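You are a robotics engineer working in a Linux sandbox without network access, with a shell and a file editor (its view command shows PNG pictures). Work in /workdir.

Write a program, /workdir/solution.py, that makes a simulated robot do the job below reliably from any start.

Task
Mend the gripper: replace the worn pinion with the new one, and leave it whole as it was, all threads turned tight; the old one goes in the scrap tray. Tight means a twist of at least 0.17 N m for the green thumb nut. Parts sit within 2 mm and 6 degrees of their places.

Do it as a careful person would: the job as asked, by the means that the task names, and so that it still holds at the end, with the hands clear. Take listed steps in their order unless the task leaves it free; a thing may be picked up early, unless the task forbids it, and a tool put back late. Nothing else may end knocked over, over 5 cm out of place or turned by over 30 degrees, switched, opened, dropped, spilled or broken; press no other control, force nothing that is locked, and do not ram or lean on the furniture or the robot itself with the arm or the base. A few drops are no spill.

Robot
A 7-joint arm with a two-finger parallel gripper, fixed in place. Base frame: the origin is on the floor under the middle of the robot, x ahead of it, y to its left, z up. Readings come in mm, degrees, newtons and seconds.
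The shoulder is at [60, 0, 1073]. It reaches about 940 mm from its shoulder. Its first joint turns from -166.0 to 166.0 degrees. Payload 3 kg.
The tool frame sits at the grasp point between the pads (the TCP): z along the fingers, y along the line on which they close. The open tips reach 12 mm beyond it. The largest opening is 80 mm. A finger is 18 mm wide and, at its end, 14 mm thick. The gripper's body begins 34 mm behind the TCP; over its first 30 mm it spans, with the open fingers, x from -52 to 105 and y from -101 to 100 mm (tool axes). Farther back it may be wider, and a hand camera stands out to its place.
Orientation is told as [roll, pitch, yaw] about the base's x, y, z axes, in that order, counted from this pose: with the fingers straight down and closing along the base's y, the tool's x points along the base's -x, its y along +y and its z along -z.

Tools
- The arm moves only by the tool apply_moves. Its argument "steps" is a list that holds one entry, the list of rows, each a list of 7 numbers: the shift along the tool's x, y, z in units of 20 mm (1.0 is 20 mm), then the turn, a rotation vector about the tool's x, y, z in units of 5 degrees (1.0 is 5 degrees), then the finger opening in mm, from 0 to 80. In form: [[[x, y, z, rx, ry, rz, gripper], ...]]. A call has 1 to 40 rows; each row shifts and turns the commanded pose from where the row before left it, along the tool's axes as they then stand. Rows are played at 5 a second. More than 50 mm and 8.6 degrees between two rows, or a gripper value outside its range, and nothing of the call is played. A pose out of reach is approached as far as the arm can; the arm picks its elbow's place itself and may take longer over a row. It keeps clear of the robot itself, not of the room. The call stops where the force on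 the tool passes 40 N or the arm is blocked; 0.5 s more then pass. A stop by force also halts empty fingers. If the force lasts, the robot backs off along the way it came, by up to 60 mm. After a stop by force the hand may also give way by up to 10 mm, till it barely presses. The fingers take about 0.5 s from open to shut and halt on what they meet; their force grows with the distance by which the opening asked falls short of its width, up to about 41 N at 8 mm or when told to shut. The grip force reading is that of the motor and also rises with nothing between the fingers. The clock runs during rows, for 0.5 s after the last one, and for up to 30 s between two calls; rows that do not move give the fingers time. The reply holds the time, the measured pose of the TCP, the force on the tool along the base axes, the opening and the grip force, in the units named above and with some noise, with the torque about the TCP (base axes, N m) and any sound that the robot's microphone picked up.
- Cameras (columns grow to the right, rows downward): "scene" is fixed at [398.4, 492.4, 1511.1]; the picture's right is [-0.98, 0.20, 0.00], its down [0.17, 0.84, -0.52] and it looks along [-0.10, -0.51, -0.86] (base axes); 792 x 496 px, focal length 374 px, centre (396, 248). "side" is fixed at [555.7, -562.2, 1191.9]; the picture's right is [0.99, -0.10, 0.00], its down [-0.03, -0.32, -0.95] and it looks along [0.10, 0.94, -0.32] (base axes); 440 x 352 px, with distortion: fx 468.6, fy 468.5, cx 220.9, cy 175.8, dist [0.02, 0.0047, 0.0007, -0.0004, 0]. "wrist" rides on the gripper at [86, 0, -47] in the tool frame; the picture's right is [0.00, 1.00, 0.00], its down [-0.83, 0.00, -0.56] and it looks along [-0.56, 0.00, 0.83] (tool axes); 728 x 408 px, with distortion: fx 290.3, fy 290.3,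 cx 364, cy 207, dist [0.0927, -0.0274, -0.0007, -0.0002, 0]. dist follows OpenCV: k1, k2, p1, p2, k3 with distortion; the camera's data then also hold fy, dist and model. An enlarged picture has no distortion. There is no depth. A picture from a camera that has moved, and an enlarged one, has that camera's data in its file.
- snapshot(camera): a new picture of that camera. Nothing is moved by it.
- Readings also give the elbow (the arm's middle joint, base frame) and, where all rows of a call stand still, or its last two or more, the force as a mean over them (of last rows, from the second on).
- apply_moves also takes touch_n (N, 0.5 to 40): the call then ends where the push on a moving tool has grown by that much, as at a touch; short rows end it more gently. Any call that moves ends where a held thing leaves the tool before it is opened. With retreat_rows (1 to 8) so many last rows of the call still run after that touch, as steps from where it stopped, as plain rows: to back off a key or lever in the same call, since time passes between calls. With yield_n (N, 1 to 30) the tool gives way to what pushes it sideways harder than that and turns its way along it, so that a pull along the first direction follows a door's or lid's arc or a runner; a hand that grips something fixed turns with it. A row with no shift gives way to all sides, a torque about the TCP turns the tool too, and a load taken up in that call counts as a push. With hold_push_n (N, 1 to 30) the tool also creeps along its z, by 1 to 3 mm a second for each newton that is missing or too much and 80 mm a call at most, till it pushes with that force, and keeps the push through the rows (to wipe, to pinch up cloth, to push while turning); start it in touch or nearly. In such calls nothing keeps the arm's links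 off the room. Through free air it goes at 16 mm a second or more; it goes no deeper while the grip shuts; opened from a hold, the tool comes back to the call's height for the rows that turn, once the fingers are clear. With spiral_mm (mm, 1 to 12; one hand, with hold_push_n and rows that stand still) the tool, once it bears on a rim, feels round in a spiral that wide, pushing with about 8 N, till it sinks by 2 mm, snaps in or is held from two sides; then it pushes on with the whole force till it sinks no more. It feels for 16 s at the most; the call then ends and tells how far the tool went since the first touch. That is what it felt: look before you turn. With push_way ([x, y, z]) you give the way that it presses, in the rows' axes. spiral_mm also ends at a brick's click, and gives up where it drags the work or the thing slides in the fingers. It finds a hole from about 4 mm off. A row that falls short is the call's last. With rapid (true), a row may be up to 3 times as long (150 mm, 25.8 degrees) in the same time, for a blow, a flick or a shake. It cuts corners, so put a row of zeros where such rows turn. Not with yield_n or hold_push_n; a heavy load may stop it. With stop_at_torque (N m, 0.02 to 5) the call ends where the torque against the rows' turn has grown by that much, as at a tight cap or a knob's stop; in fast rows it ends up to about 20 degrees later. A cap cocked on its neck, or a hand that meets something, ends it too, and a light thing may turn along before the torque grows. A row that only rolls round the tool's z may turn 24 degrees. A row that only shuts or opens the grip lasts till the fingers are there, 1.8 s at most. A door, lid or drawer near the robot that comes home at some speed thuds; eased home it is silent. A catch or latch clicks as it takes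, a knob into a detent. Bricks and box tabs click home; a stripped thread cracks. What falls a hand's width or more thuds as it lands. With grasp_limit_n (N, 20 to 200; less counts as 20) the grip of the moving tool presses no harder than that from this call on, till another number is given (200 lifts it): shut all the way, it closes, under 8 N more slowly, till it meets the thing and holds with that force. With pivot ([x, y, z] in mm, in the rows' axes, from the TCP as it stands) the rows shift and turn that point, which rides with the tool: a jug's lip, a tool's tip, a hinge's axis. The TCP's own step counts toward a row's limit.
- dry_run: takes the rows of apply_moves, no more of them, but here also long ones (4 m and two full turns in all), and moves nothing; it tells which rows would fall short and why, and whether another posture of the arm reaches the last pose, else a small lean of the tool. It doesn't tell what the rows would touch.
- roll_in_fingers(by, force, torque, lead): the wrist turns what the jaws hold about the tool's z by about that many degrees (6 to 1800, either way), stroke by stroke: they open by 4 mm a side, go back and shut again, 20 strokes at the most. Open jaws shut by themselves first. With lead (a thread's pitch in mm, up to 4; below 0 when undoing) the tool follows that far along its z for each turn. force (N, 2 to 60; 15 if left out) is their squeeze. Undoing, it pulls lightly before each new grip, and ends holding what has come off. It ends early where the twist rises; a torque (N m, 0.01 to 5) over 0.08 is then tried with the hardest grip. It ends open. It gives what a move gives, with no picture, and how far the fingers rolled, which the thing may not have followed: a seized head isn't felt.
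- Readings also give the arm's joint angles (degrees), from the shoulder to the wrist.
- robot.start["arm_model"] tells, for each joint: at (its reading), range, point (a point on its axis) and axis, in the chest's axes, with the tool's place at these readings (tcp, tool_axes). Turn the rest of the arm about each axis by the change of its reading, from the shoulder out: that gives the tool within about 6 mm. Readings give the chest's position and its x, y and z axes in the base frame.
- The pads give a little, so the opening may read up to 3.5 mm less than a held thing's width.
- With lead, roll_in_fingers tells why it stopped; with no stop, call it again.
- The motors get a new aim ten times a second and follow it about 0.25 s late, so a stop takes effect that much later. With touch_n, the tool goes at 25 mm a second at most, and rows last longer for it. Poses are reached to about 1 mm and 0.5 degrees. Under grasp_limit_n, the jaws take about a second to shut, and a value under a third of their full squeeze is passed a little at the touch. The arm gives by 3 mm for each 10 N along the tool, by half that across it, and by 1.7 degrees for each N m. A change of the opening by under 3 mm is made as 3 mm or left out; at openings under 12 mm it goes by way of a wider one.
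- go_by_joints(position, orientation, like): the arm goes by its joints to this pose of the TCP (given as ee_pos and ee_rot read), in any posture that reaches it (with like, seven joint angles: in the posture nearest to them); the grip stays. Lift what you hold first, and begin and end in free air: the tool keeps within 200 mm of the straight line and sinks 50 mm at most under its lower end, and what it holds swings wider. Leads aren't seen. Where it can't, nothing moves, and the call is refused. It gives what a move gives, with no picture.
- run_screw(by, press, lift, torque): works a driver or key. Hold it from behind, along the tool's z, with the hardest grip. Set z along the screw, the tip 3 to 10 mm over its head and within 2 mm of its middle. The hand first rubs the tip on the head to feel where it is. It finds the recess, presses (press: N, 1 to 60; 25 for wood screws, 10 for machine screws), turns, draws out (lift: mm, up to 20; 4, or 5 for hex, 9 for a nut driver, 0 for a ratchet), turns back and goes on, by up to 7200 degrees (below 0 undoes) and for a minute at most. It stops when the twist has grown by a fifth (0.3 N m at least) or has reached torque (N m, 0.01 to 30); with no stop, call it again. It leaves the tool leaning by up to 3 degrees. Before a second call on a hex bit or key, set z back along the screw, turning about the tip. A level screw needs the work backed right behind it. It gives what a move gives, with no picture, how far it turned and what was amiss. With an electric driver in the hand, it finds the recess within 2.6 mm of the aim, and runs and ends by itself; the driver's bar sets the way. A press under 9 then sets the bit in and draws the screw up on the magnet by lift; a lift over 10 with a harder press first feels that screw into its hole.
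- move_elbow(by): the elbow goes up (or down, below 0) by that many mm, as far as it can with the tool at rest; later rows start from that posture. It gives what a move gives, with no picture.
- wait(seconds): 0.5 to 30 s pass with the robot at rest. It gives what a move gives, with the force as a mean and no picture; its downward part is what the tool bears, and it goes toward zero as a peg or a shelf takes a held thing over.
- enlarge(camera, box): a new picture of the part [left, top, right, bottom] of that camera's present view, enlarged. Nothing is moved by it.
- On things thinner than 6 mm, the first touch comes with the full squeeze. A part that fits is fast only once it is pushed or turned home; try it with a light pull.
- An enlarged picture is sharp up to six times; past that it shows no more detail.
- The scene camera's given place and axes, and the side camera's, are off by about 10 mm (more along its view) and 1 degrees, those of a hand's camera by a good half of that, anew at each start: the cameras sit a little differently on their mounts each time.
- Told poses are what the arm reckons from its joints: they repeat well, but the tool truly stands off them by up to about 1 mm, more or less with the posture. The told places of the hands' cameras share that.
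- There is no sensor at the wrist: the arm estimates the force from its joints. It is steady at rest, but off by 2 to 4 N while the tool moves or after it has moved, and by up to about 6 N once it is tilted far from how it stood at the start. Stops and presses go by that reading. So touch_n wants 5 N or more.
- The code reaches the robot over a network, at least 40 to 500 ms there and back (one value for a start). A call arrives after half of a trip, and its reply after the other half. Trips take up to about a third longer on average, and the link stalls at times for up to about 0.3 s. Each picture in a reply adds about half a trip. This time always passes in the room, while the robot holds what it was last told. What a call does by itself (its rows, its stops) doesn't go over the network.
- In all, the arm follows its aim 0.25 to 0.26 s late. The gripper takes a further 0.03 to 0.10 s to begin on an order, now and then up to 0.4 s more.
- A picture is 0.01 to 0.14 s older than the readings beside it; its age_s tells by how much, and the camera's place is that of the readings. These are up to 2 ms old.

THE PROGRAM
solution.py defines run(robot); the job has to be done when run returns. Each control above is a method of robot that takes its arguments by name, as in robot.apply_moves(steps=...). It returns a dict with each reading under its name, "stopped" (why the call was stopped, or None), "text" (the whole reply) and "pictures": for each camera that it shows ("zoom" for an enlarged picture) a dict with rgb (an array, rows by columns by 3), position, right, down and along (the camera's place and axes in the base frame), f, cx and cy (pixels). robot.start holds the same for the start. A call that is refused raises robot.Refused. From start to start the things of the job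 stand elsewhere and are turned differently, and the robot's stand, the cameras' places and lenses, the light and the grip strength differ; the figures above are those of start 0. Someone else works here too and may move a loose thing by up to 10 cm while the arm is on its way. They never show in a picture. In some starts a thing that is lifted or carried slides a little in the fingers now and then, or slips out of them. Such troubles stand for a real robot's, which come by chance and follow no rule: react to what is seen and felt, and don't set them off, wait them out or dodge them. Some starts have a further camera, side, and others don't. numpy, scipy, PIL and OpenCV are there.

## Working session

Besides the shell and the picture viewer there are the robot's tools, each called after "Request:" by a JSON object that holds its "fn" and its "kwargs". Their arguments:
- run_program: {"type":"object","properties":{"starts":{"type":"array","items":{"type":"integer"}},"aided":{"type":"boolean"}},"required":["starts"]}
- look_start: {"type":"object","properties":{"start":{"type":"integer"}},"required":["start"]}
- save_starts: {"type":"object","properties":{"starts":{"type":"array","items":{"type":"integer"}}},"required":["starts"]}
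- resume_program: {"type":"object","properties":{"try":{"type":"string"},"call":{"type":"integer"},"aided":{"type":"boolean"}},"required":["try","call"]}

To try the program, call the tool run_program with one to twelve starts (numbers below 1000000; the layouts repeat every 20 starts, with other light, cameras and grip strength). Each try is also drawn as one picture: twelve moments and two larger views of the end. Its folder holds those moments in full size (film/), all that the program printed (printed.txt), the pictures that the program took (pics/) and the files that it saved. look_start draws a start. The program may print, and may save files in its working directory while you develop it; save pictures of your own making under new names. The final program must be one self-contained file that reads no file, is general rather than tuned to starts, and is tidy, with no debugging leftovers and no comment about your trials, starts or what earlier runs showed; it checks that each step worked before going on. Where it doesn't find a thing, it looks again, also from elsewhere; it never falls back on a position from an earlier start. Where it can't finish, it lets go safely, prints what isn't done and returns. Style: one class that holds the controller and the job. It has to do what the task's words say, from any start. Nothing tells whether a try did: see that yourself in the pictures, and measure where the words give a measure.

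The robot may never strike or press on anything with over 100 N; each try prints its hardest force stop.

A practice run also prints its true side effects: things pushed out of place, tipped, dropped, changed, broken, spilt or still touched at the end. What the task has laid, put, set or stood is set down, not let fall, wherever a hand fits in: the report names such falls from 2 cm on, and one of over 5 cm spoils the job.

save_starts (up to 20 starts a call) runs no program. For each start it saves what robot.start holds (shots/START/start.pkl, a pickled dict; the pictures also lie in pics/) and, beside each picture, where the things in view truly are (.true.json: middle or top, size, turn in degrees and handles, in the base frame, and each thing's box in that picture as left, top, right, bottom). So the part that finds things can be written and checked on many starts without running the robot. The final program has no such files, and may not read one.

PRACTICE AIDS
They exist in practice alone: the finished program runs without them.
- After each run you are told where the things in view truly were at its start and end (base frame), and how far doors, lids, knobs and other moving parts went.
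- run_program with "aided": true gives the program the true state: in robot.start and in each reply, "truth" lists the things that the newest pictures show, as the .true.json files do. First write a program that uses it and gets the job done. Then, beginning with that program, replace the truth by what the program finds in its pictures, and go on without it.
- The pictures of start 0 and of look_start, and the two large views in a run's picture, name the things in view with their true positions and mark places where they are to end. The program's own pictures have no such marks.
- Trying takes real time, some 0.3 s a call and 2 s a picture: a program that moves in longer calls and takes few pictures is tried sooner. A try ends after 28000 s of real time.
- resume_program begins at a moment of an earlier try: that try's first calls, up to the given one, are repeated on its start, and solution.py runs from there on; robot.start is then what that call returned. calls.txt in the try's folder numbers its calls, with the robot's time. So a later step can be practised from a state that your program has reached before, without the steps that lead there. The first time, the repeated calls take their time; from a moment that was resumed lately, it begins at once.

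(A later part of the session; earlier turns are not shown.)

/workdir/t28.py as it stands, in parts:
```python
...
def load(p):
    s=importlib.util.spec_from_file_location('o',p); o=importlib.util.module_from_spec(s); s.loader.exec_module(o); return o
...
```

View /workdir/runs/045_start4016/film.png

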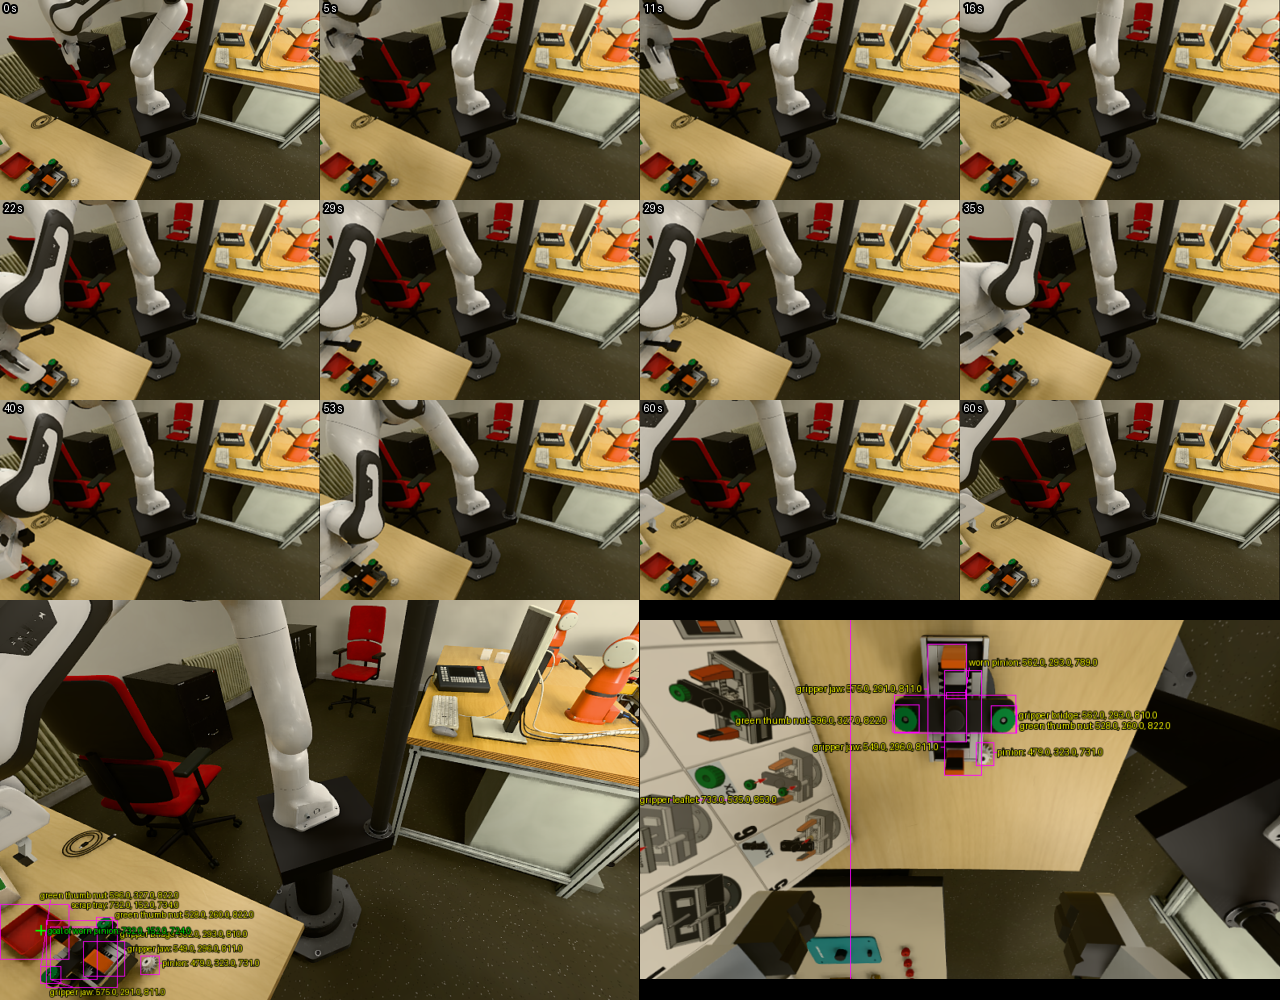

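```bash
cd /workdir; cat mk.sh; cat dev.py; ls *.py; python3 - <<'E'
import cv2,glob,numpy as np,json
fs=sorted(glob.glob('runs/045_start4016/pics/0[2-4]*_zoom.png'))
ims=[cv2.resize(cv2.imread(f),(520,292)) for f in fs]
for f in fs: 
    j=json.load(open(f.replace('.png','.json'))); print(f[-12:],np.round(j['position'],1),j['f'],j.get('age_s'))
cv2.imwrite('v.png',np.vstack([np.hstack(ims[i:i+3]) for i in (0,3,6)]))
E
```

```text
#!/bin/bash
cd /workdir; cat main.py dev.py $@ > solution.py; python -m pyflakes main.py 2>/dev/null; python -c "import solution" && wc -l main.py


# ======== development wrapper (not part of the final program)
import pickle, re, time, traceback
def L(*a):
    with open('log.txt', 'a') as f: print(*a, file=f)
def F(x, n=1): return ' '.join(f'{v:.{n}f}' for v in np.ravel(x))
import sys
def who(k=2, n=2):
    f, o = sys._getframe(k), []
    while f and len(o) < n:
        if f.f_code.co_name not in ('play', 'move', '<genexpr>', 'w', 'call', 'look'): o.append(f.f_code.co_name)
        f = f.f_back
    return '<'.join(o)
class Spy:
    def __init__(s, robot): s.r = robot; s.start = robot.start; s.m = None; s.n = 0; s.truth = robot.start.get('truth'); s.t = 0; s.Refused = robot.Refused
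    def __getattr__(s, name):
        def call(**kw):
            r = getattr(s.r, name)(**kw); s.n += 1
            if r.get('truth'): s.truth = r['truth']
            if 'ee_pos' in r and name not in ('snapshot', 'enlarge'):
                s.t = r['t']; m = s.m
                p = m.local(np.array(r['ee_pos'])) if m.origin is not None else r['ee_pos']
                extra = ' '.join(l for l in r['text'].split('\n') if not re.match(r'(t|ee_|contact_f|mean f|moment|grip_w|finger_f|joint|elbow|chest)\S*[: ]', l))
                extra = extra.replace("the force on the tool changed by as much as was asked; the commanded pose now lies on the row's line, as far along as the tool got", 'TOUCH')
                L(f"#{s.n} {r['t']:.0f}s {who()} [{F(p)}] [{F(r['ee_rot'])}] F[{F(r.get('mean force', r['contact_force']))}] Mz{r['moment'][2]} w{r['grip_width']} g{r['finger_force']:.0f} J[{F(r['joint angles'], 0)}] {extra}")
            return r
        return call
class Dev(Mender):
    def __init__(s, robot):
        spy = Spy(robot); spy.m = s; s.metas = []; s.hook = None; s.recent = []
        super().__init__(spy)
    def look(s, target=None, radius=None):
        v = super().look(target, radius); v.n = s.robot.n; v.tag = who(2, 2); v.truth = s.robot.truth
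        cv2.imwrite(f'v{v.n:03d}.jpg', v.rgb[..., ::-1], [cv2.IMWRITE_JPEG_QUALITY, 97])
        meta = {k: x for k, x in vars(v).items() if k not in ('rgb', 'blank')}; s.recent.append(v); s.recent = s.recent[-6:]
        meta.update(held=s.held and s.held.name, parts=[(p.name, p.mounted, p.place, p.axes) for p in s.parts])
        meta.update(origin=None if s.origin is None else s.origin.copy(), yaw=s.yaw, mount=s.mount.copy(), table=s.table_colour, target=target)
        with open('views.pkl', 'ab') as f: pickle.dump(meta, f)
        L(f'#{v.n} look {v.tag}')
        return v
    def match(s, view, model, place, axes, freedoms, band=1.):
        r = super().match(view, model, place, axes, freedoms, band); w = who(2, 1)
        if w not in ('calibrate', 'likeness', '<listcomp>'):
            part = [p for p in s.parts if p is model]; t = ''
            if part and view.truth:
                c = r[0] - r[1][:, 2] * part[0].height / 2
                T = min((t for t in view.truth if 'centre' in t), key=lambda t: np.linalg.norm(t['centre'] - c))
                t = f"col {max(s.shows(view, p, r[0], r[1]) for p in part):.2f} err[{F((c - T['centre']) @ s.axes)}] tilt{T['tilt']}" + (f" yawerr {wrap(heading(r[1][:, 0]) - T['yaw'] - 90, part[0].period):.1f}" if part[0].period else '')
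            L(f"   match {w} v{view.n} at[{F(s.local(r[0]), 2)}] d[{F((r[0] - place) @ s.axes, 2)}] yaw {wrap(heading(r[1][:, 0]) - s.yaw):.1f} score {r[2]:.2f} {t}")
            im = view.rgb[..., ::-1].copy()
            for q in s.project(view, s.edges(view, model, r[0], r[1])[:, :3] @ r[1].T + r[0]): cv2.circle(im, np.int32(q * 4).tolist(), 6, (255, 0, 255), -1, cv2.LINE_AA, 2)
            cv2.imwrite(f'm{view.n:03d}_{w}.jpg', im)
        return r
    def adjust(s, sightings, known):
        r = super().adjust(sightings, known); L(f'   adjust n{len(sightings)} med {r:.2f} mount {F(s.mount, 2)} origin {F(s.origin)} yaw {s.yaw:.2f} score {min(getattr(x, "score", 0) for x in sightings):.2f}'); return r
    def evidence(s, view, part, target):
        r = super().evidence(view, part, target); r.view = view; return r
    def shows(s, view, part, place, axes):
        r = super().shows(view, part, place, axes)
        if who(2, 1) == 'scrap': L(f'   shows in tray {r:.2f}')
        return r
    def fit_shape(s, sights, part, middle, seed):
        s.t0 = time.process_time(); s.middle = middle; return super().fit_shape(sights, part, middle, seed)
    def likeness(s, views, part, place, axes):
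        t0, middle = s.t0, s.middle; sights = [Record(view=v) for v in views]; score = r = super().likeness(views, part, place, axes); c = place - axes[:, 2] * part.height / 2; t = ''
        T = [t for t in s.robot.truth or [] if 'centre' in t and part.name.split()[-1] in t['name']]
        if T: T = min(T, key=lambda t: np.linalg.norm(t['centre'] - c)); t = f"true {T['name']} err[{F((c - T['centre']) @ s.axes)}] tilt{T['tilt']}"
        L(f"   SHAPE {part.name} views {[x.view.n for x in sights]} from[{F(s.local(middle))}] at[{F(s.local(c))}] tilt {tilt(axes):.0f} x[{F(axes[:, 0] @ s.axes, 2)}] score {score:.2f} {t} cpu {time.process_time() - t0:.0f}")
        ims = []
        for x in sights:
            im = x.view.rgb[..., ::-1].copy()
            for q in s.project(x.view, s.edges(x.view, part, place, axes)[len(part.face):, :3] @ axes.T + place): cv2.circle(im, np.int32(q * 4).tolist(), 5, (255, 0, 255), -1, cv2.LINE_AA, 2)
            ims.append(im[:, 110:618])
        cv2.imwrite(f's{s.robot.n:03d}.jpg', np.hstack(ims)); pickle.dump((s.blocked, s.tray, s.free), open(f's{s.robot.n:03d}.pkl', 'wb'))
        return r
    def best_grasp(s, part):
        t0 = time.process_time(); g = super().best_grasp(part)
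        L(f"   GRASP {part.name} [{F(s.local(g.pose[:3]))}] [{F(g.pose[3:])}] grip {g.grip[0]},{g.grip[2]} open {g.opening} straight {g.straight} cost {g.cost:.0f} cpu {time.process_time() - t0:.1f}"); return g
    def put_down(s, pose, early):
        L(f"   PUT {s.held.name} [{F(s.local(pose[:3]))}] [{F(pose[3:])}] tilt {tilt(s.carried(pose)[1]):.0f}"); return super().put_down(pose, early)
    def chart(s):
        super().chart(); r = s.relief(); im = np.zeros((CELLS, CELLS, 3), np.uint8); im[s.free] = (60, 120, 60); im[r > 0] = (r[r > 0] * .7 + 55).clip(0, 255)[:, None]; im[s.tray, 2] = 200
        cv2.imwrite(f'map{s.robot.n:03d}.png', im[::-1, ::-1])
    def tell(s):
        if s.robot.truth and s.origin is not None:
            L('   TRUTH', '; '.join(f"{t['name'].split()[-1]} {F(s.local(np.array(t['centre'])))} y{wrap(t['yaw'] - s.yaw + 90):.0f} t{t['tilt']}" for t in s.robot.truth if 'centre' in t and 'USB' not in t['name'] and 'leaf' not in t['name']))
def stage(name, tell=False):
    def w(s, *a, **k):
        arg = ' '.join(x.name for x in a if hasattr(x, 'name')); L(f'== {name} {arg}')
        try: r = getattr(Mender, name)(s, *a, **k)
        except RuntimeError as x:
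            if name in ('remove', 'fit'): L('TROUBLE', name, arg, x)
            raise
        if r is not None: L(f'   {name} ->', re.sub(r'\s+', ' ', str(np.round(r, 2) if isinstance(r, np.ndarray) else [F(s.local(x), 0) for x in r] if isinstance(r, list) else getattr(r, 'over', r)))[:200])
        if tell: s.tell()
        return r
    w.__name__ = name
    if hasattr(Mender, name): setattr(Dev, name, w)
for n in 'calibrate remove fit screw_on pick lay_aside scrap thread_on tighten candidates locate survey restore_jaws free_hand'.split(): stage(n)
for n in 'jaw_places look_at_seat'.split(): stage(n, True)
def run(robot):
    m = Dev(robot)
    if 'prepare' in globals(): prepare(m)
    t0 = time.process_time()
    try: m.mend(); print('END', end=' ')
    except Exception as e:
        L(traceback.format_exc()); print('FAIL', repr(e)[:150], end=' ')
    print(f'calls {m.robot.n} t {m.robot.t:.0f} cpu {time.process_time() - t0:.0f}')
dev.py
e1.py
e2.py
e3.py
e4.py
e5.py
e6.py
e7.py
e8.py
e9.py
e_t.py
ed.py
geo.py
jt.py
lay.py
lib.py
main.py
mont.py
off.py
off2.py
solution.py
st.py
t1.py
t10.py
t11.py
t12.py
t13.py
t14.py
t15.py
t16.py
t17.py
t18.py
t19.py
t2.py
t20.py
t21.py
t22.py
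t23.py
t24.py
t25.py
t26.py
t27.py
t28.py
t29.py
t3.py
t4.py
t5.py
t5b.py
t6.py
t7.py
t8.py
t9.py
tq.py
vis.py
x1.py
x2.py
x3.py
x4.py
x5.py
x6.py
020_zoom.png [ 449.5  288.  1002.7] 473.3 0.044
023_zoom.png [ 559.8  171.8 1004.2] 473.4 0.051
025_zoom.png [497.3 223.1 958.6] 427.5 0.044
028_zoom.png [496.6 300.9 969.5] 418.2 0.053
030_zoom.png [ 552.7  227.2 1044.1] 551.3 0.026
033_zoom.png [547.  194.  989.3] 409.8 0.049
035_zoom.png [648.6 289.8 988.7] 408.3 0.039
038_zoom.png [633.6 300.  989. ] 477.1 0.054
040_zoom.png [604.8 234.2 954.5] 386.5 0.039
```

View /workdir/v.png

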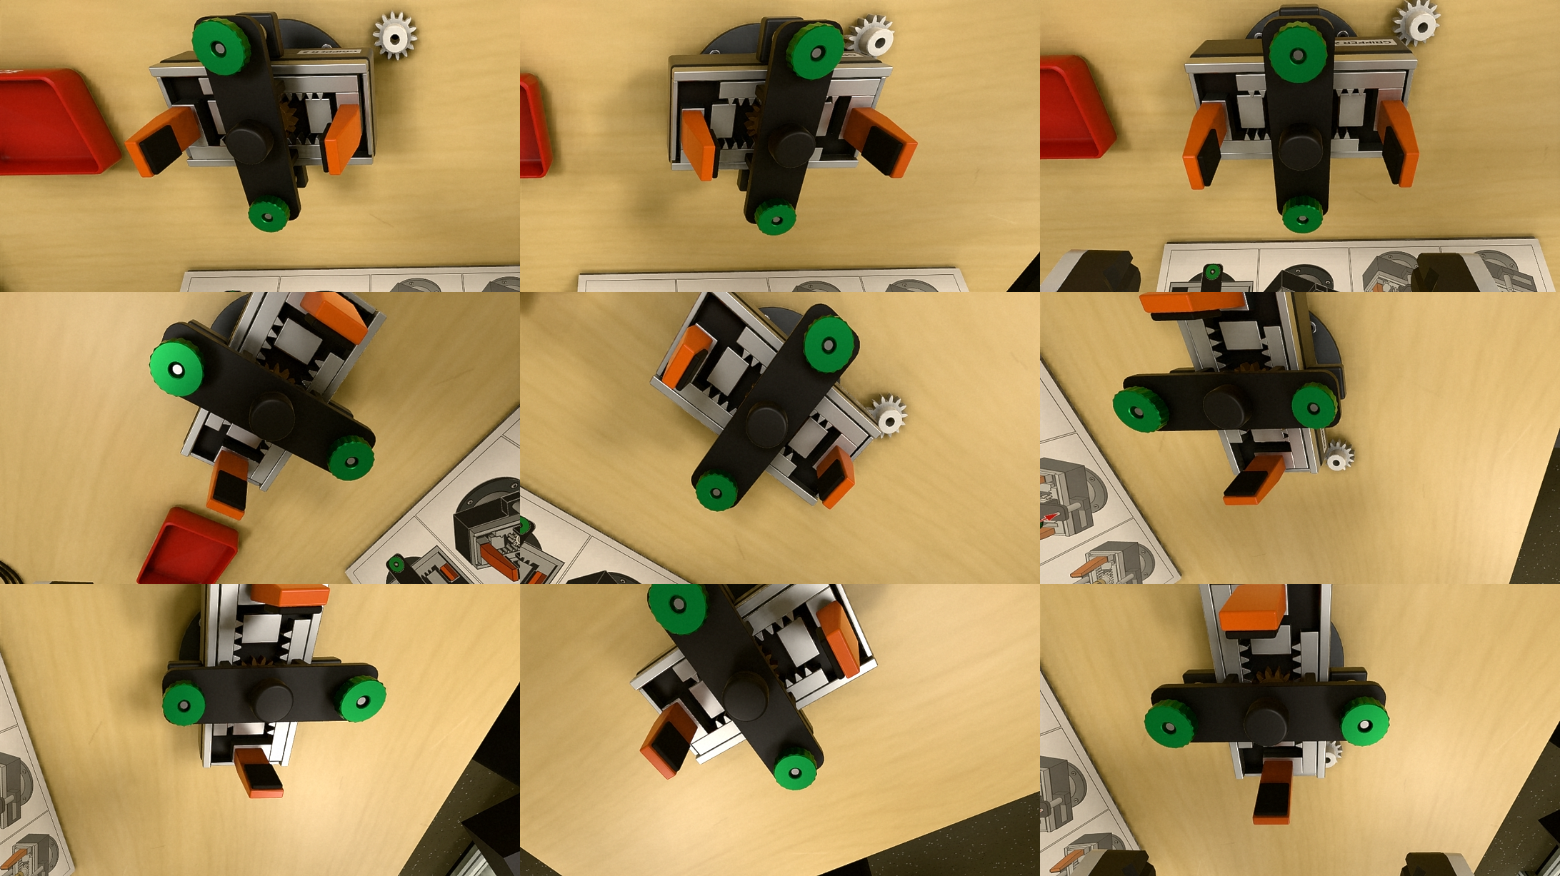

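```bash
cd /workdir; cat > x7.py <<'E'


def prepare(m):
    def stop(): raise RuntimeError('test ends here')
    m.jaw_places = stop
E
./mk.sh x7.py; ls runs/045_start4013/pics | wc -l; tail -80 runs/045_start4013/calls.txt | tr '\n' ';'
```

```text
1304 main.py
222
306 624.2 s enlarge;307 626.1 s apply_moves;308 628.2 s apply_moves;309 633.3 s apply_moves;310 633.4 s enlarge;311 635.3 s apply_moves;312 635.4 s enlarge;313 637.9 s apply_moves;314 638.0 s snapshot;315 640.3 s apply_moves;316 640.4 s snapshot;317 642.8 s apply_moves;318 643.0 s snapshot;319 647.1 s apply_moves;320 647.2 s enlarge;321 649.8 s apply_moves;322 649.9 s enlarge;323 652.6 s apply_moves;324 652.8 s enlarge;325 656.2 s apply_moves;326 656.4 s enlarge;327 660.1 s apply_moves;328 660.2 s enlarge;329 666.4 s apply_moves;330 666.5 s snapshot;331 668.8 s apply_moves;332 668.9 s snapshot;333 671.3 s apply_moves;334 671.4 s snapshot;335 674.7 s apply_moves;336 674.9 s enlarge;337 677.4 s apply_moves;338 677.5 s enlarge;339 680.1 s apply_moves;340 680.2 s enlarge;341 683.4 s apply_moves;342 683.5 s enlarge;343 687.4 s apply_moves;344 687.5 s enlarge;345 689.3 s apply_moves;346 691.3 s apply_moves;347 696.5 s apply_moves;348 696.7 s enlarge;349 698.6 s apply_moves;350 698.8 s enlarge;351 701.3 s apply_moves;352 701.4 s snapshot;353 703.7 s apply_moves;354 703.8 s snapshot;355 706.0 s apply_moves;356 706.2 s snapshot;357 710.1 s apply_moves;358 710.3 s enlarge;359 712.9 s apply_moves;360 713.1 s enlarge;361 715.6 s apply_moves;362 715.8 s enlarge;363 719.0 s apply_moves;364 719.2 s enlarge;365 723.0 s apply_moves;366 723.1 s enlarge;367 729.1 s apply_moves;368 729.2 s snapshot;369 731.5 s apply_moves;370 731.6 s snapshot;371 733.9 s apply_moves;372 734.0 s snapshot;373 737.6 s apply_moves;374 737.8 s enlarge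;375 740.5 s apply_moves;376 740.6 s enlarge;377 743.2 s apply_moves;378 743.3 s enlarge;379 746.8 s apply_moves;380 747.0 s enlarge;381 750.9 s apply_moves;382 751.0 s enlarge;383 753.0 s apply_moves;384 755.1 s apply_moves;385 756.4 s apply_moves;
```

Request:
{"fn": "run_program", "kwargs": {"starts": [4016], "aided": false}}

```text
start 4016: the program ran to its end; ended at 65 s after 39 calls; force stops 0; side effects: none; picture: runs/046_start4016/film.png
truly, at the start (base frame, mm): gripper jaw middle [575.0, 291.0, 811.0], turned -45.0 degrees; gripper jaw middle [549.0, 296.0, 811.0], turned 135.0 degrees; pinion middle [479.0, 323.0, 731.0], turned -115.0 degrees; brass collar middle [562.0, 293.0, 804.0], turned -45.0 degrees; gripper bridge middle [562.0, 293.0, 810.0], turned -45.0 degrees; green thumb nut middle [528.0, 260.0, 822.0], turned -45.0 degrees; green thumb nut middle [596.0, 327.0, 822.0], turned -45.0 degrees; worn pinion middle [562.0, 293.0, 789.0], turned -45.0 degrees; scrap top [732.0, 152.0, 724.0], turned -45.0 degrees; USB cable connector middle [629.0, -124.0, 723.0], turned -135.0 degrees
truly, at the end (base frame, mm): gripper jaw middle [575.0, 291.0, 811.0], turned -45.0 degrees; gripper jaw middle [549.0, 296.0, 811.0], turned 135.0 degrees; pinion middle [479.0, 323.0, 731.0], turned -115.0 degrees; brass collar middle [562.0, 293.0, 804.0], turned -45.0 degrees; gripper bridge middle [562.0, 293.0, 810.0], turned -45.0 degrees; green thumb nut middle [528.0, 260.0, 822.0], turned -45.0 degrees; green thumb nut middle [596.0, 327.0, 822.0], turned -45.0 degrees; worn pinion middle [562.0, 293.0, 789.0], turned -45.0 degrees; scrap top [732.0, 152.0, 724.0], turned -45.0 degrees; gripper leaflet middle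 [733.0, 535.0, 853.0], turned -44.0 degrees; scrap tray middle [732.0, 152.0, 734.0], turned -45.0 degrees
Stopped: test ends here. Not done: remove the near nut, remove the far nut, remove the bridge, remove the collar, remove the worn pinion, fit the new pinion, fit the collar, fit the bridge, fit the near nut, fit the far nut, check the jaws.
END calls 39 t 65 cpu 8
```

View /workdir/runs/045_start4013/film.png

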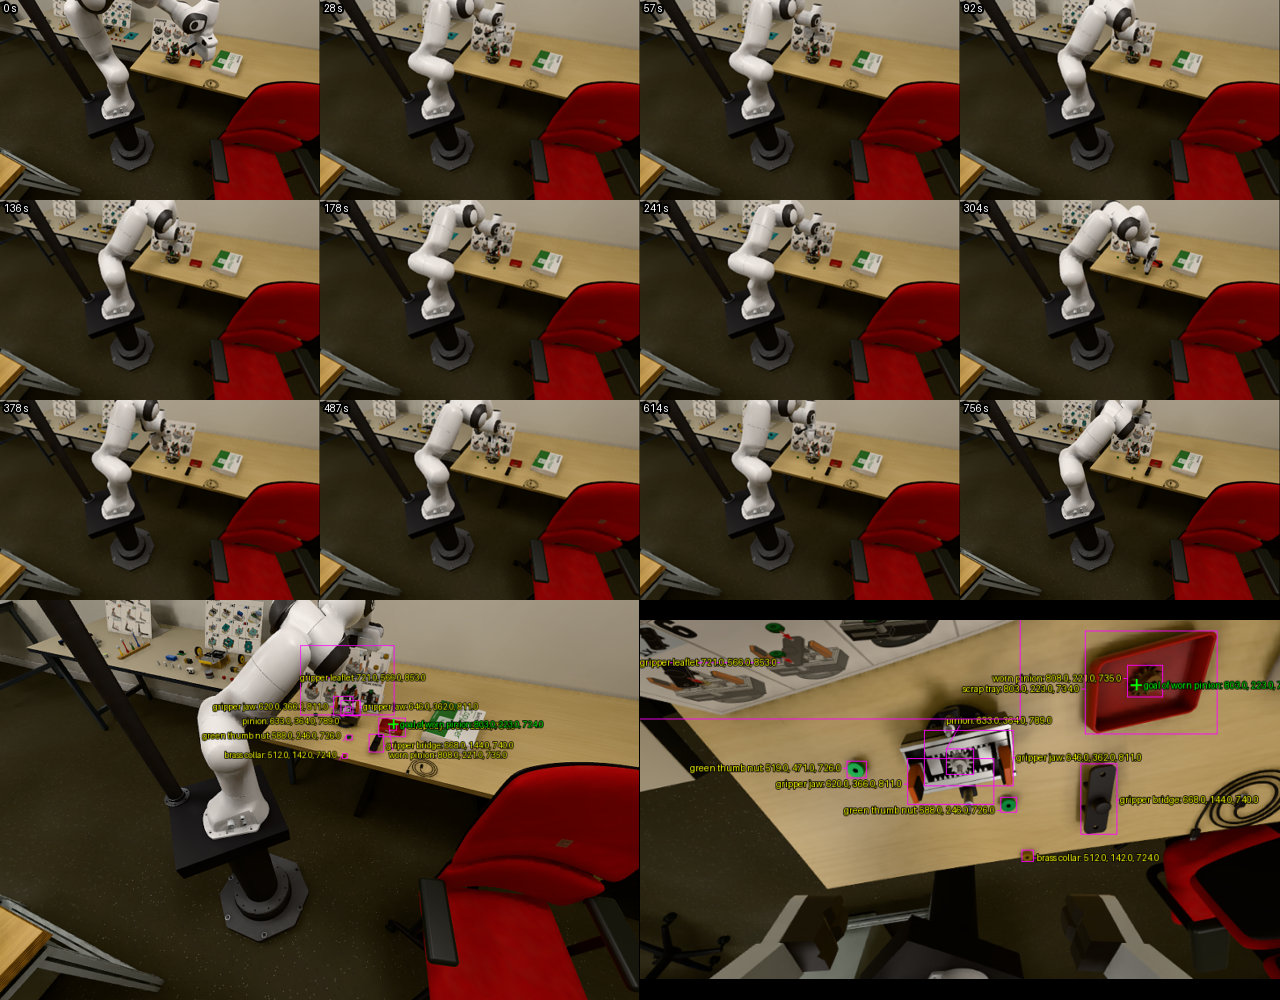

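```bash
cd /workdir; cut -c1-220 runs/046_start4016/log.txt; cat runs/046_start4016/calls.txt | tr '\n' ';'
```

```text
#1 1s find_unit<mend [379.3 -116.3 1133.4] [0.0 0.0 0.0] F[-0.5 0.4 1.6] Mz-0.03 w79.9 g0 J[-18 -40 -1 146 -1 74 -19] 
#2 3s find_unit<mend [464.1 -146.6 1132.5] [-0.1 -7.7 -19.8] F[-1.1 2.2 0.9] Mz0.04 w79.9 g0 J[-22 -28 2 139 1 60 -1] 
#3 look find_unit<mend
#4 5s find_unit<mend [489.8 0.3 1133.3] [0.0 -8.1 0.1] F[-1.3 2.8 1.1] Mz0.0 w79.9 g0 J[-11 -28 10 139 5 60 -4] 
#5 look find_unit<mend
#6 8s find_unit<mend [388.7 -276.0 1132.5] [0.0 -8.1 -40.0] F[-0.2 1.2 0.7] Mz0.03 w79.9 g0 J[-33 -28 -6 140 -4 60 3] 
#7 look find_unit<mend
#8 11s find_unit<mend [463.8 148.1 1132.9] [0.0 -8.2 20.0] F[-0.8 2.4 1.9] Mz-0.11 w79.9 g0 J[0 -29 18 139 10 61 -8] 
#9 look find_unit<mend
#10 14s travel<take_overviews [0.0 -170.5 369.5] [-0.1 0.1 44.4] F[0.1 0.5 1.3] Mz-0.03 w79.9 g0 J[-0 13 16 97 -4 71 -27] 
#11 look take_overviews<find_unit
#12 16s travel<take_overviews [-129.7 -1.3 369.7] [-0.2 12.1 44.4] F[-0.5 0.3 0.4] Mz0.01 w79.9 g0 J[5 -15 20 126 1 79 -21] 
#13 look take_overviews<find_unit
#14 19s travel<take_overviews [0.1 170.2 370.3] [0.2 0.1 44.2] F[-0.1 0.0 1.1] Mz0.03 w79.9 g0 J[14 -3 33 116 2 67 2] 
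#15 look take_overviews<find_unit
== calibrate 
#16 22s travel<calibrate [10.2 79.2 229.4] [0.1 0.0 43.3] F[-0.6 1.3 0.8] Mz0.09 w79.9 g0 J[7 14 31 121 -10 47 1] 
#17 look calibrate<mend
#18 24s travel<calibrate [11.0 -79.6 230.6] [0.1 0.0 43.3] F[-1.4 2.1 1.2] Mz-0.12 w79.9 g0 J[-1 19 25 113 -10 50 -14] 
#19 look calibrate<mend
#20 27s travel<calibrate [0.2 -1.1 184.8] [0.1 0.0 43.3] F[-1.6 0.6 -0.3] Mz0.03 w79.9 g0 J[4 19 26 122 -12 42 -6] 
#21 look calibrate<mend
#22 30s travel<calibrate [10.2 -18.8 195.7] [0.2 -0.1 -16.5] F[-0.2 1.2 0.9] Mz0.34 w79.9 g0 J[12 18 16 119 -7 44 49] 
#23 look calibrate<mend
#24 34s travel<calibrate [23.7 18.4 270.4] [-0.1 -0.1 83.3] F[-1.4 1.2 0.9] Mz0.0 w79.9 g0 J[2 14 31 114 -9 54 -46] 
#25 look calibrate<mend
#26 37s travel<calibrate [-69.7 29.5 215.4] [0.1 0.3 133.4] F[-0.3 0.3 2.0] Mz0.11 w79.9 g0 J[-4 3 35 136 -3 41 -100] 
#27 look calibrate<mend
#28 39s travel<calibrate [70.1 28.9 214.7] [0.0 0.1 133.4] F[0.0 0.8 -0.1] Mz0.03 w79.9 g0 J[3 27 33 106 -19 52 -88] 
#29 look calibrate<mend
#30 43s travel<calibrate [-8.7 5.5 215.6] [0.4 0.1 -166.5] F[-1.4 2.0 1.9] Mz0.03 w79.9 g0 J[-15 18 46 123 -18 46 -151] 
#31 look calibrate<mend
#32 46s travel<calibrate [-0.1 20.0 180.1] [0.2 -0.1 133.6] F[-0.8 1.2 1.4] Mz0.02 w79.9 g0 J[-2 20 34 122 -17 42 -91] 
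#33 look calibrate<mend
   adjust n17 med 0.17 mount 7.42 5.54 7.55 -0.35 -0.15 -0.45 origin 562.2 293.6 723.1 yaw 44.88 score 0.00
#34 48s travel<calibrate [0.0 0.2 157.0] [0.1 0.3 135.0] F[-1.4 1.2 2.8] Mz0.22 w0.0 g32 J[-1 25 32 120 -21 40 -91] 
#35 54s feel<calibrate [0.1 -0.6 118.4] [0.0 0.3 135.0] F[-1.8 0.2 2.1] Mz-0.01 w0.0 g32 J[1 30 29 120 -24 37 -88] stopped in row 29: TOUCH
#36 55s calibrate<mend [0.0 0.3 152.2] [-0.1 0.1 135.1] F[-2.2 -0.1 0.6] Mz0.07 w0.0 g32 J[-1 26 32 120 -21 39 -90] 
   adjust n17 med 0.17 mount 7.40 3.69 10.26 -0.35 -0.14 -0.45 origin 562.2 293.6 719.8 yaw 44.88 score 0.00
   adjust n17 med 0.11 mount 7.30 3.55 10.09 -0.31 -0.12 -0.40 origin 562.2 293.6 719.8 yaw 44.88 score 0.50
   adjust n17 med 0.12 mount 7.31 3.53 10.09 -0.32 -0.12 -0.40 origin 562.2 293.6 719.8 yaw 44.87 score 0.50
== candidates new pinion
   candidates -> ['-44 80 11']
== free_hand 
#37 61s grip<free_hand [0.0 0.3 152.1] [0.0 0.1 135.0] F[-2.2 -0.1 0.6] Mz0.05 w32.9 g0 J[-1 26 32 120 -21 39 -90] 
#38 63s feel<free_hand [0.1 0.3 181.8] [-0.1 0.1 135.1] F[-2.0 1.9 2.0] Mz-0.03 w32.9 g0 J[-2 23 34 120 -18 42 -92] 
#39 65s travel<withdraw [0.0 0.3 300.1] [-0.2 0.1 135.0] F[0.0 -0.3 0.8] Mz0.09 w79.9 g0 J[-6 11 38 115 -8 56 -99] 
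1 1.3 s apply_moves;2 2.8 s apply_moves;3 3.0 s snapshot;4 4.9 s apply_moves;5 5.1 s snapshot;6 7.8 s apply_moves;7 8.0 s snapshot;8 11.3 s apply_moves;9 11.5 s snapshot;10 13.9 s apply_moves;11 14.1 s snapshot;12 16.5 s apply_moves;13 16.6 s snapshot;14 19.0 s apply_moves;15 19.2 s snapshot;16 21.5 s apply_moves;17 21.7 s enlarge;18 24.5 s apply_moves;19 24.6 s enlarge;20 27.2 s apply_moves;21 27.4 s enlarge;22 30.2 s apply_moves;23 30.4 s enlarge;24 34.1 s apply_moves;25 34.3 s enlarge;26 37.0 s apply_moves;27 37.2 s enlarge;28 39.2 s apply_moves;29 39.4 s enlarge;30 42.9 s apply_moves;31 43.1 s enlarge;32 45.9 s apply_moves;33 46.1 s enlarge;34 47.6 s apply_moves;35 54.2 s apply_moves;36 55.4 s apply_moves;37 61.0 s apply_moves;38 63.1 s apply_moves;39 64.7 s apply_moves;
```

```bash
cd /workdir; for d in runs/0[34]*_start*; do [ -f $d/log.txt ] && grep -A12 "== calibrate" $d/log.txt >/dev/null && grep "adjust" $d/log.txt | sed -n '1p;4p' | awk -v d=$d '{printf "%s %s ", (NR==1?d:"|"), $0} END {print ""}' | cut -c1-260; done | head -70
```

```text
runs/033_start203    adjust n18 med 0.19 mount 2.87 1.82 6.12 -0.16 -0.53 0.11 origin 562.0 364.2 728.2 yaw 44.96 score 0.00 |    adjust n18 med 0.08 mount 2.62 -2.40 12.54 -0.01 -0.45 0.19 origin 561.9 364.0 719.9 yaw 44.89 score 0.49 
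runs/033_start226    adjust n18 med 0.12 mount 1.32 2.44 4.39 0.33 -0.56 -0.20 origin 562.4 434.4 722.1 yaw 44.94 score 0.00 |    adjust n18 med 0.09 mount 1.14 1.22 5.30 0.30 -0.48 -0.16 origin 562.4 434.4 719.7 yaw 44.89 score 0.50 
runs/033_start232    adjust n17 med 0.16 mount 0.01 3.76 4.35 -0.42 -0.63 -0.69 origin 597.2 399.4 720.9 yaw 44.88 score 0.00 |    adjust n17 med 0.09 mount 0.03 3.74 4.76 -0.23 -0.61 -0.66 origin 597.0 399.3 719.9 yaw 44.89 score 0.50 
runs/033_start242    adjust n18 med 0.16 mount 3.97 -1.03 2.69 -0.27 0.97 0.09 origin 555.5 -240.3 719.2 yaw 0.12 score 0.00 |    adjust n18 med 0.13 mount 4.21 0.27 1.63 0.01 0.89 0.07 origin 555.4 -240.2 720.3 yaw 0.06 score 0.46 
runs/033_start250    adjust n18 med 0.21 mount 3.22 -4.54 1.58 -0.12 -0.39 0.13 origin 668.3 328.9 718.7 yaw 44.97 score 0.00 |    adjust n18 med 0.09 mount 3.13 -2.95 -0.51 0.03 -0.36 0.19 origin 668.3 328.8 720.6 yaw 45.00 score 0.46 
runs/033_start261    adjust n18 med 0.15 mount 2.03 3.55 -6.31 -0.47 0.30 0.25 origin 562.7 223.2 722.5 yaw 44.99 score 0.00 |    adjust n18 med 0.13 mount 2.30 2.72 -4.73 -0.30 0.23 0.26 origin 562.6 223.0 720.4 yaw 44.95 score 0.51 
runs/033_start277    adjust n18 med 0.18 mount 2.35 -6.32 -1.59 0.06 0.71 0.42 origin 703.9 363.8 704.0 yaw 45.20 score 0.00 |    adjust n18 med 0.11 mount 2.57 3.42 -16.70 0.05 0.66 0.47 origin 703.7 363.7 721.4 yaw 45.08 score 0.45 
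runs/033_start283    adjust n18 med 0.15 mount 2.90 -7.27 -0.57 -0.58 0.21 0.08 origin 561.9 364.3 714.2 yaw 44.99 score 0.00 |    adjust n18 med 0.08 mount 2.97 -3.16 -6.19 -0.37 0.20 0.13 origin 561.8 364.1 720.7 yaw 44.99 score 0.49 
runs/033_start288    adjust n18 med 0.19 mount 2.63 -10.03 4.09 -0.74 0.24 -0.53 origin 596.9 259.5 704.0 yaw 45.15 score 0.00 |    adjust n18 med 0.11 mount 2.59 -0.62 -9.52 -0.57 0.24 -0.46 origin 596.9 259.4 720.1 yaw 45.06 score 0.52 
runs/033_start292    adjust n18 med 0.21 mount -1.33 -0.31 3.35 0.03 -0.46 0.02 origin 597.5 399.7 719.8 yaw 44.97 score 0.00 |    adjust n18 med 0.10 mount -1.28 0.33 2.48 0.16 -0.45 0.04 origin 597.4 399.5 720.2 yaw 44.95 score 0.52 
runs/033_start295    adjust n18 med 0.15 mount -4.85 -3.23 1.81 -0.76 -0.06 -0.33 origin 561.7 294.2 714.3 yaw 45.23 score 0.00 |    adjust n18 med 0.09 mount -4.66 0.21 -3.22 -0.63 -0.13 -0.32 origin 561.9 294.1 720.1 yaw 45.08 score 0.52 
runs/033_start297    adjust n18 med 0.10 mount -4.44 -2.64 6.36 -0.56 0.30 0.13 origin 703.4 364.3 710.3 yaw 45.11 score 0.00 |    adjust n18 med 0.09 mount -4.62 2.99 -2.09 -0.44 0.35 0.16 origin 703.4 364.2 720.4 yaw 45.03 score 0.51 
runs/035_start1009    adjust n18 med 0.14 mount -0.45 4.57 -3.20 -0.60 -0.12 0.58 origin 562.3 292.9 727.2 yaw 45.00 score 0.00 |    adjust n18 med 0.11 mount -0.27 0.69 2.08 -0.52 -0.17 0.60 origin 562.2 292.8 720.3 yaw 44.85 score 0.46 
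runs/035_start2012    adjust n18 med 0.18 mount -5.49 -1.90 3.03 -0.33 -0.04 -0.17 origin 595.9 399.7 714.1 yaw 45.05 score 0.00 |    adjust n18 med 0.09 mount -5.49 2.14 -2.41 -0.17 0.01 -0.17 origin 595.8 399.6 720.2 yaw 45.10 score 0.50 
runs/035_start2013    adjust n18 med 0.19 mount 4.95 1.23 2.34 -0.04 0.03 0.24 origin 632.7 364.2 725.8 yaw 45.15 score 0.00 |    adjust n18 med 0.08 mount 5.12 -2.27 6.44 -0.11 -0.00 0.27 origin 632.6 364.1 720.0 yaw 45.06 score 0.51 
runs/035_start2014    adjust n18 med 0.14 mount 3.03 0.83 -6.67 -0.49 -0.17 0.01 origin 633.0 363.7 709.2 yaw 44.99 score 0.00 |    adjust n18 med 0.08 mount 2.98 6.96 -16.31 -0.48 -0.16 0.07 origin 632.9 363.5 720.2 yaw 44.88 score 0.48 
runs/035_start2015    adjust n18 med 0.14 mount 3.16 -5.34 5.11 -0.47 0.37 0.25 origin 562.1 292.9 713.1 yaw 45.04 score 0.00 |    adjust n18 med 0.09 mount 3.28 -1.29 -0.67 -0.37 0.32 0.29 origin 562.1 292.8 720.1 yaw 44.95 score 0.45 
runs/035_start2016    adjust n18 med 0.16 mount -0.86 -1.55 -4.81 0.16 -0.16 0.42 origin 562.0 293.4 719.6 yaw 44.98 score 0.00 |    adjust n18 med 0.09 mount -0.68 -1.04 -5.45 0.32 -0.21 0.41 origin 562.0 293.4 720.1 yaw 44.95 score 0.48 
runs/035_start2017    adjust n18 med 0.15 mount 2.61 -10.07 1.46 0.00 -0.49 -0.03 origin 703.6 364.2 707.4 yaw 45.10 score 0.00 |    adjust n18 med 0.08 mount 2.84 -2.59 -9.43 0.14 -0.55 0.02 origin 703.6 364.2 720.3 yaw 45.02 score 0.46 
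runs/035_start2018    adjust n18 med 0.14 mount 1.42 -5.89 0.82 0.31 0.33 -0.13 origin 596.9 328.8 716.8 yaw 45.10 score 0.00 |    adjust n18 med 0.10 mount 1.39 -3.78 -2.23 0.44 0.33 -0.12 origin 596.8 328.7 720.2 yaw 45.04 score 0.48 
runs/035_start2019    adjust n18 med 0.13 mount 5.97 -2.43 4.21 -0.43 0.14 -0.09 origin 632.9 434.8 717.9 yaw 45.00 score 0.00 |    adjust n18 med 0.08 mount 6.07 -1.25 2.22 -0.37 0.10 -0.06 origin 632.9 434.7 720.0 yaw 44.90 score 0.49 
runs/035_start2020    adjust n18 med 0.16 mount 4.41 1.88 -0.06 -0.02 0.22 -0.52 origin 738.7 328.6 727.9 yaw 45.06 score 0.00 |    adjust n18 med 0.06 mount 4.52 -2.57 6.28 0.04 0.18 -0.50 origin 738.7 328.6 720.0 yaw 45.01 score 0.51 
runs/035_start2029    adjust n17 med 0.13 mount -0.98 5.64 5.10 -0.05 -0.40 0.15 origin 562.4 293.2 724.1 yaw 45.06 score 0.00 |    adjust n17 med 0.09 mount -1.06 3.75 7.77 0.07 -0.37 0.18 origin 562.3 293.1 720.3 yaw 45.01 score 0.50 
runs/035_start2049    adjust n18 med 0.09 mount -0.16 -5.95 4.37 -0.02 0.07 0.09 origin 562.8 292.9 710.7 yaw 45.02 score 0.00 |    adjust n18 med 0.09 mount -0.09 -0.25 -3.81 0.14 0.05 0.09 origin 562.8 292.8 720.3 yaw 44.98 score 0.52 
runs/036_start3000    adjust n17 med 0.16 mount 0.21 6.70 8.09 -0.52 0.53 0.80 origin 739.1 329.4 721.3 yaw 45.02 score 0.00 |    adjust n17 med 0.07 mount 0.52 6.20 8.71 -0.41 0.46 0.83 origin 739.0 329.4 720.0 yaw 44.94 score 0.49 
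runs/036_start3001    adjust n17 med 0.20 mount -1.47 8.85 0.92 -0.31 -0.08 -0.14 origin 562.3 223.1 731.6 yaw 44.89 score 0.00 |    adjust n17 med 0.09 mount -1.19 3.55 9.87 0.05 -0.13 -0.09 origin 562.1 222.9 720.3 yaw 44.94 score 0.45 
runs/036_start3002    adjust n17 med 0.17 mount -4.40 12.03 -1.74 -0.25 -0.22 -0.38 origin 555.3 -240.6 736.2 yaw 0.03 score 0.00 |    adjust n17 med 0.09 mount -4.62 3.62 10.97 -0.05 -0.16 -0.37 origin 555.1 -240.5 720.5 yaw -0.02 score 0.50 
runs/036_start3004    adjust n18 med 0.17 mount 5.30 -2.84 -0.75 0.76 -0.46 0.15 origin 632.7 224.1 723.0 yaw 45.02 score 0.00 |    adjust n18 med 0.06 mount 5.31 -4.17 1.01 0.85 -0.47 0.15 origin 632.8 224.0 720.4 yaw 44.98 score 0.51 
runs/036_start3006    adjust n18 med 0.08 mount 5.54 -0.88 -5.23 0.14 -0.16 0.40 origin 561.5 435.2 720.6 yaw 45.06 score 0.00 |    adjust n18 med 0.10 mount 5.48 -2.11 -5.57 -0.11 -0.14 0.44 origin 561.5 435.2 720.0 yaw 44.99 score 0.51 
runs/036_start3007    adjust n18 med 0.10 mount 0.35 -6.99 -3.09 -0.36 -0.90 -0.54 origin 526.9 329.1 719.0 yaw 45.11 score 0.00 |    adjust n18 med 0.05 mount 0.27 -6.16 -4.25 -0.25 -0.87 -0.51 origin 526.9 329.1 720.4 yaw 45.04 score 0.52 
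runs/036_start3011    adjust n18 med 0.13 mount 6.24 0.81 2.54 0.65 0.00 -0.73 origin 605.5 -239.5 719.4 yaw 0.06 score 0.00 |    adjust n18 med 0.10 mount 6.23 1.24 1.51 0.70 -0.02 -0.68 origin 605.4 -239.6 720.0 yaw -0.09 score 0.49 
runs/036_start3013    adjust n18 med 0.11 mount 2.87 0.33 -1.36 0.33 0.39 0.86 origin 633.1 364.9 719.8 yaw 45.08 score 0.00 |    adjust n18 med 0.09 mount 3.14 0.34 -2.66 0.26 0.33 0.83 origin 633.0 364.8 720.7 yaw 45.05 score 0.51 
runs/036_start3015    adjust n18 med 0.13 mount -0.10 1.17 4.70 -0.52 0.33 0.03 origin 561.3 293.7 720.4 yaw 45.19 score 0.00 |    adjust n18 med 0.10 mount 0.28 1.07 4.17 -0.54 0.22 0.06 origin 561.3 293.7 720.4 yaw 45.03 score 0.47 
runs/036_start3017    adjust n18 med 0.13 mount -0.62 -7.74 3.90 -0.61 0.16 -0.67 origin 703.1 365.5 716.0 yaw 45.06 score 0.00 |    adjust n18 med 0.07 mount -0.47 -5.23 -0.04 -0.51 0.13 -0.67 origin 703.0 365.4 720.5 yaw 44.99 score 0.48 
runs/036_start3018    adjust n18 med 0.11 mount 5.61 1.66 1.37 -0.45 0.75 0.33 origin 597.8 328.3 722.6 yaw 45.02 score 0.00 |    adjust n18 med 0.14 mount 5.49 0.46 3.08 -0.35 0.81 0.39 origin 597.6 328.3 719.9 yaw 44.94 score 0.49 
runs/036_start3019    adjust n18 med 0.16 mount 1.51 -0.61 6.56 0.03 -0.26 0.16 origin 632.7 434.9 716.3 yaw 45.06 score 0.00 |    adjust n18 med 0.09 mount 1.57 1.93 2.91 0.18 -0.28 0.15 origin 632.7 434.9 720.3 yaw 44.97 score 0.48 
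runs/037_start3002    adjust n17 med 0.14 mount -4.57 4.17 9.76 -0.25 -0.13 -0.44 origin 555.3 -240.4 722.3 yaw 0.09 score 0.00 |    adjust n17 med 0.12 mount -4.40 3.78 10.77 -0.01 -0.15 -0.46 origin 555.0 -240.4 720.6 yaw 0.03 score 0.52 
runs/037_start3011    adjust n18 med 0.19 mount 5.62 -1.02 5.05 0.64 0.18 -0.79 origin 605.5 -239.6 716.3 yaw 0.18 score 0.00 |    adjust n18 med 0.09 mount 5.65 1.00 1.47 0.65 0.15 -0.75 origin 605.4 -239.7 720.0 yaw 0.06 score 0.49 
runs/037_start3017    adjust n18 med 0.13 mount -0.57 -1.46 -4.86 -0.48 0.12 -0.61 origin 703.1 365.4 726.6 yaw 44.99 score 0.00 |    adjust n18 med 0.10 mount -0.43 -4.73 -0.19 -0.38 0.09 -0.59 origin 703.0 365.3 720.6 yaw 44.94 score 0.48 
runs/038_start3004    adjust n18 med 0.16 mount 5.32 -1.92 -2.39 0.71 -0.45 0.10 origin 632.7 224.1 724.9 yaw 45.07 score 0.00 |    adjust n18 med 0.12 mount 5.47 -4.47 1.12 0.79 -0.49 0.11 origin 632.7 224.0 720.3 yaw 45.04 score 0.49 
runs/038_start3006    adjust n18 med 0.07 mount 5.60 -1.95 -3.61 0.15 -0.15 0.37 origin 561.5 435.2 718.5 yaw 45.11 score 0.00 |    adjust n18 med 0.09 mount 5.75 -1.66 -5.79 -0.02 -0.20 0.37 origin 561.4 435.1 720.3 yaw 45.04 score 0.50 
runs/038_start3011    adjust n18 med 0.18 mount 5.98 2.24 0.59 0.68 0.06 -0.69 origin 605.4 -239.5 721.8 yaw 0.05 score 0.00 |    adjust n18 med 0.08 mount 6.06 1.41 1.58 0.76 0.01 -0.65 origin 605.4 -239.6 720.0 yaw -0.10 score 0.50 
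runs/038_start3013    adjust n18 med 0.13 mount 3.06 0.22 -0.85 0.39 0.33 0.87 origin 633.2 364.9 719.4 yaw 45.05 score 0.00 |    adjust n18 med 0.11 mount 3.52 0.48 -2.48 0.32 0.20 0.86 origin 633.1 364.7 720.7 yaw 44.97 score 0.52 
runs/038_start3017    adjust n18 med 0.09 mount -0.92 -7.68 3.98 -0.54 0.24 -0.74 origin 703.1 365.5 715.9 yaw 45.17 score 0.00 |    adjust n18 med 0.10 mount -0.65 -4.83 -0.06 -0.37 0.18 -0.72 origin 703.0 365.4 720.5 yaw 45.09 score 0.49 
runs/038_start3019    adjust n18 med 0.15 mount 1.39 9.70 -8.90 -0.00 -0.21 0.16 origin 632.6 434.9 734.9 yaw 45.09 score 0.00 |    adjust n18 med 0.11 mount 1.44 1.94 2.65 0.14 -0.22 0.12 origin 632.6 434.9 720.5 yaw 45.04 score 0.49 
runs/038_start3021    adjust n18 med 0.16 mount -1.76 -1.17 -3.80 -0.62 0.36 -0.57 origin 562.6 222.7 716.0 yaw 44.89 score 0.00 |    adjust n18 med 0.09 mount -1.79 1.52 -7.44 -0.44 0.37 -0.53 origin 562.6 222.7 720.2 yaw 44.89 score 0.50 
runs/038_start3023    adjust n18 med 0.18 mount -0.50 -6.01 -1.67 0.11 -0.12 0.10 origin 562.9 364.5 709.9 yaw 44.98 score 0.00 |    adjust n18 med 0.07 mount -0.27 0.08 -10.87 0.21 -0.15 0.12 origin 562.6 364.3 720.2 yaw 44.98 score 0.49 
runs/038_start3025    adjust n18 med 0.20 mount -0.03 -5.37 1.15 0.10 -0.09 0.47 origin 596.9 399.6 709.5 yaw 44.96 score 0.00 |    adjust n18 med 0.13 mount 0.01 0.28 -8.04 0.06 -0.08 0.47 origin 596.8 399.5 719.9 yaw 44.95 score 0.50 
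runs/038_start3028    adjust n18 med 0.21 mount 0.19 3.22 -0.55 0.21 -0.29 -0.18 origin 597.5 258.9 726.6 yaw 45.14 score 0.00 |    adjust n18 med 0.12 mount 0.24 0.13 4.07 0.34 -0.30 -0.15 origin 597.5 258.8 720.3 yaw 45.01 score 0.47 
runs/039_start3008    adjust n18 med 0.24 mount 2.95 -0.74 7.43 -0.63 -0.56 0.20 origin 597.1 258.5 709.8 yaw 45.03 score 0.00 |    adjust n18 med 0.11 mount 3.24 5.43 -1.40 -0.49 -0.66 0.26 origin 597.1 258.3 720.1 yaw 44.91 score 0.45 
runs/039_start3011    adjust n18 med 0.20 mount 5.76 7.46 -7.71 0.57 0.13 -0.79 origin 605.5 -239.5 731.9 yaw 0.15 score 0.00 |    adjust n18 med 0.11 mount 5.75 0.93 1.57 0.64 0.11 -0.72 origin 605.4 -239.7 720.1 yaw -0.01 score 0.48 
runs/039_start3013    adjust n18 med 0.12 mount 2.85 0.42 -1.42 0.37 0.40 0.85 origin 633.1 364.9 719.9 yaw 45.11 score 0.00 |    adjust n18 med 0.11 mount 3.22 0.69 -2.73 0.36 0.31 0.82 origin 633.0 364.8 720.8 yaw 45.09 score 0.51 
runs/039_start3017    adjust n18 med 0.18 mount -0.76 -2.45 -3.77 -0.57 0.20 -0.70 origin 703.1 365.4 725.3 yaw 45.10 score 0.00 |    adjust n18 med 0.10 mount -0.64 -5.07 -0.12 -0.48 0.17 -0.67 origin 703.1 365.4 720.7 yaw 45.02 score 0.49 
runs/039_start3022    adjust n18 med 0.19 mount 6.09 1.90 -4.16 0.41 -0.61 -0.26 origin 555.4 -239.9 721.9 yaw 0.05 score 0.00 |    adjust n18 med 0.08 mount 6.15 1.28 -2.77 0.60 -0.62 -0.22 origin 555.3 -239.8 720.2 yaw -0.05 score 0.51 
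runs/039_start3030    adjust n18 med 0.14 mount 4.61 1.54 1.62 -0.32 -0.37 -0.18 origin 668.2 328.1 718.1 yaw 44.88 score 0.00 |    adjust n18 med 0.09 mount 4.39 3.21 -0.77 -0.19 -0.29 -0.13 origin 668.2 328.0 720.4 yaw 44.92 score 0.52 
runs/041_start4001    adjust n17 med 0.20 mount 0.90 7.65 2.28 0.05 0.18 -0.14 origin 562.4 222.7 725.0 yaw 44.94 score 0.00 |    adjust n17 med 0.13 mount 1.16 5.19 6.14 0.20 0.11 -0.14 origin 562.3 222.6 720.0 yaw 44.96 score 0.46 
runs/046_start4016    adjust n17 med 0.17 mount 7.42 5.54 7.55 -0.35 -0.15 -0.45 origin 562.2 293.6 723.1 yaw 44.88 score 0.00 |    adjust n17 med 0.12 mount 7.31 3.53 10.09 -0.32 -0.12 -0.40 origin 562.2 293.6 719.8 yaw 44.87 score 0.50 
```

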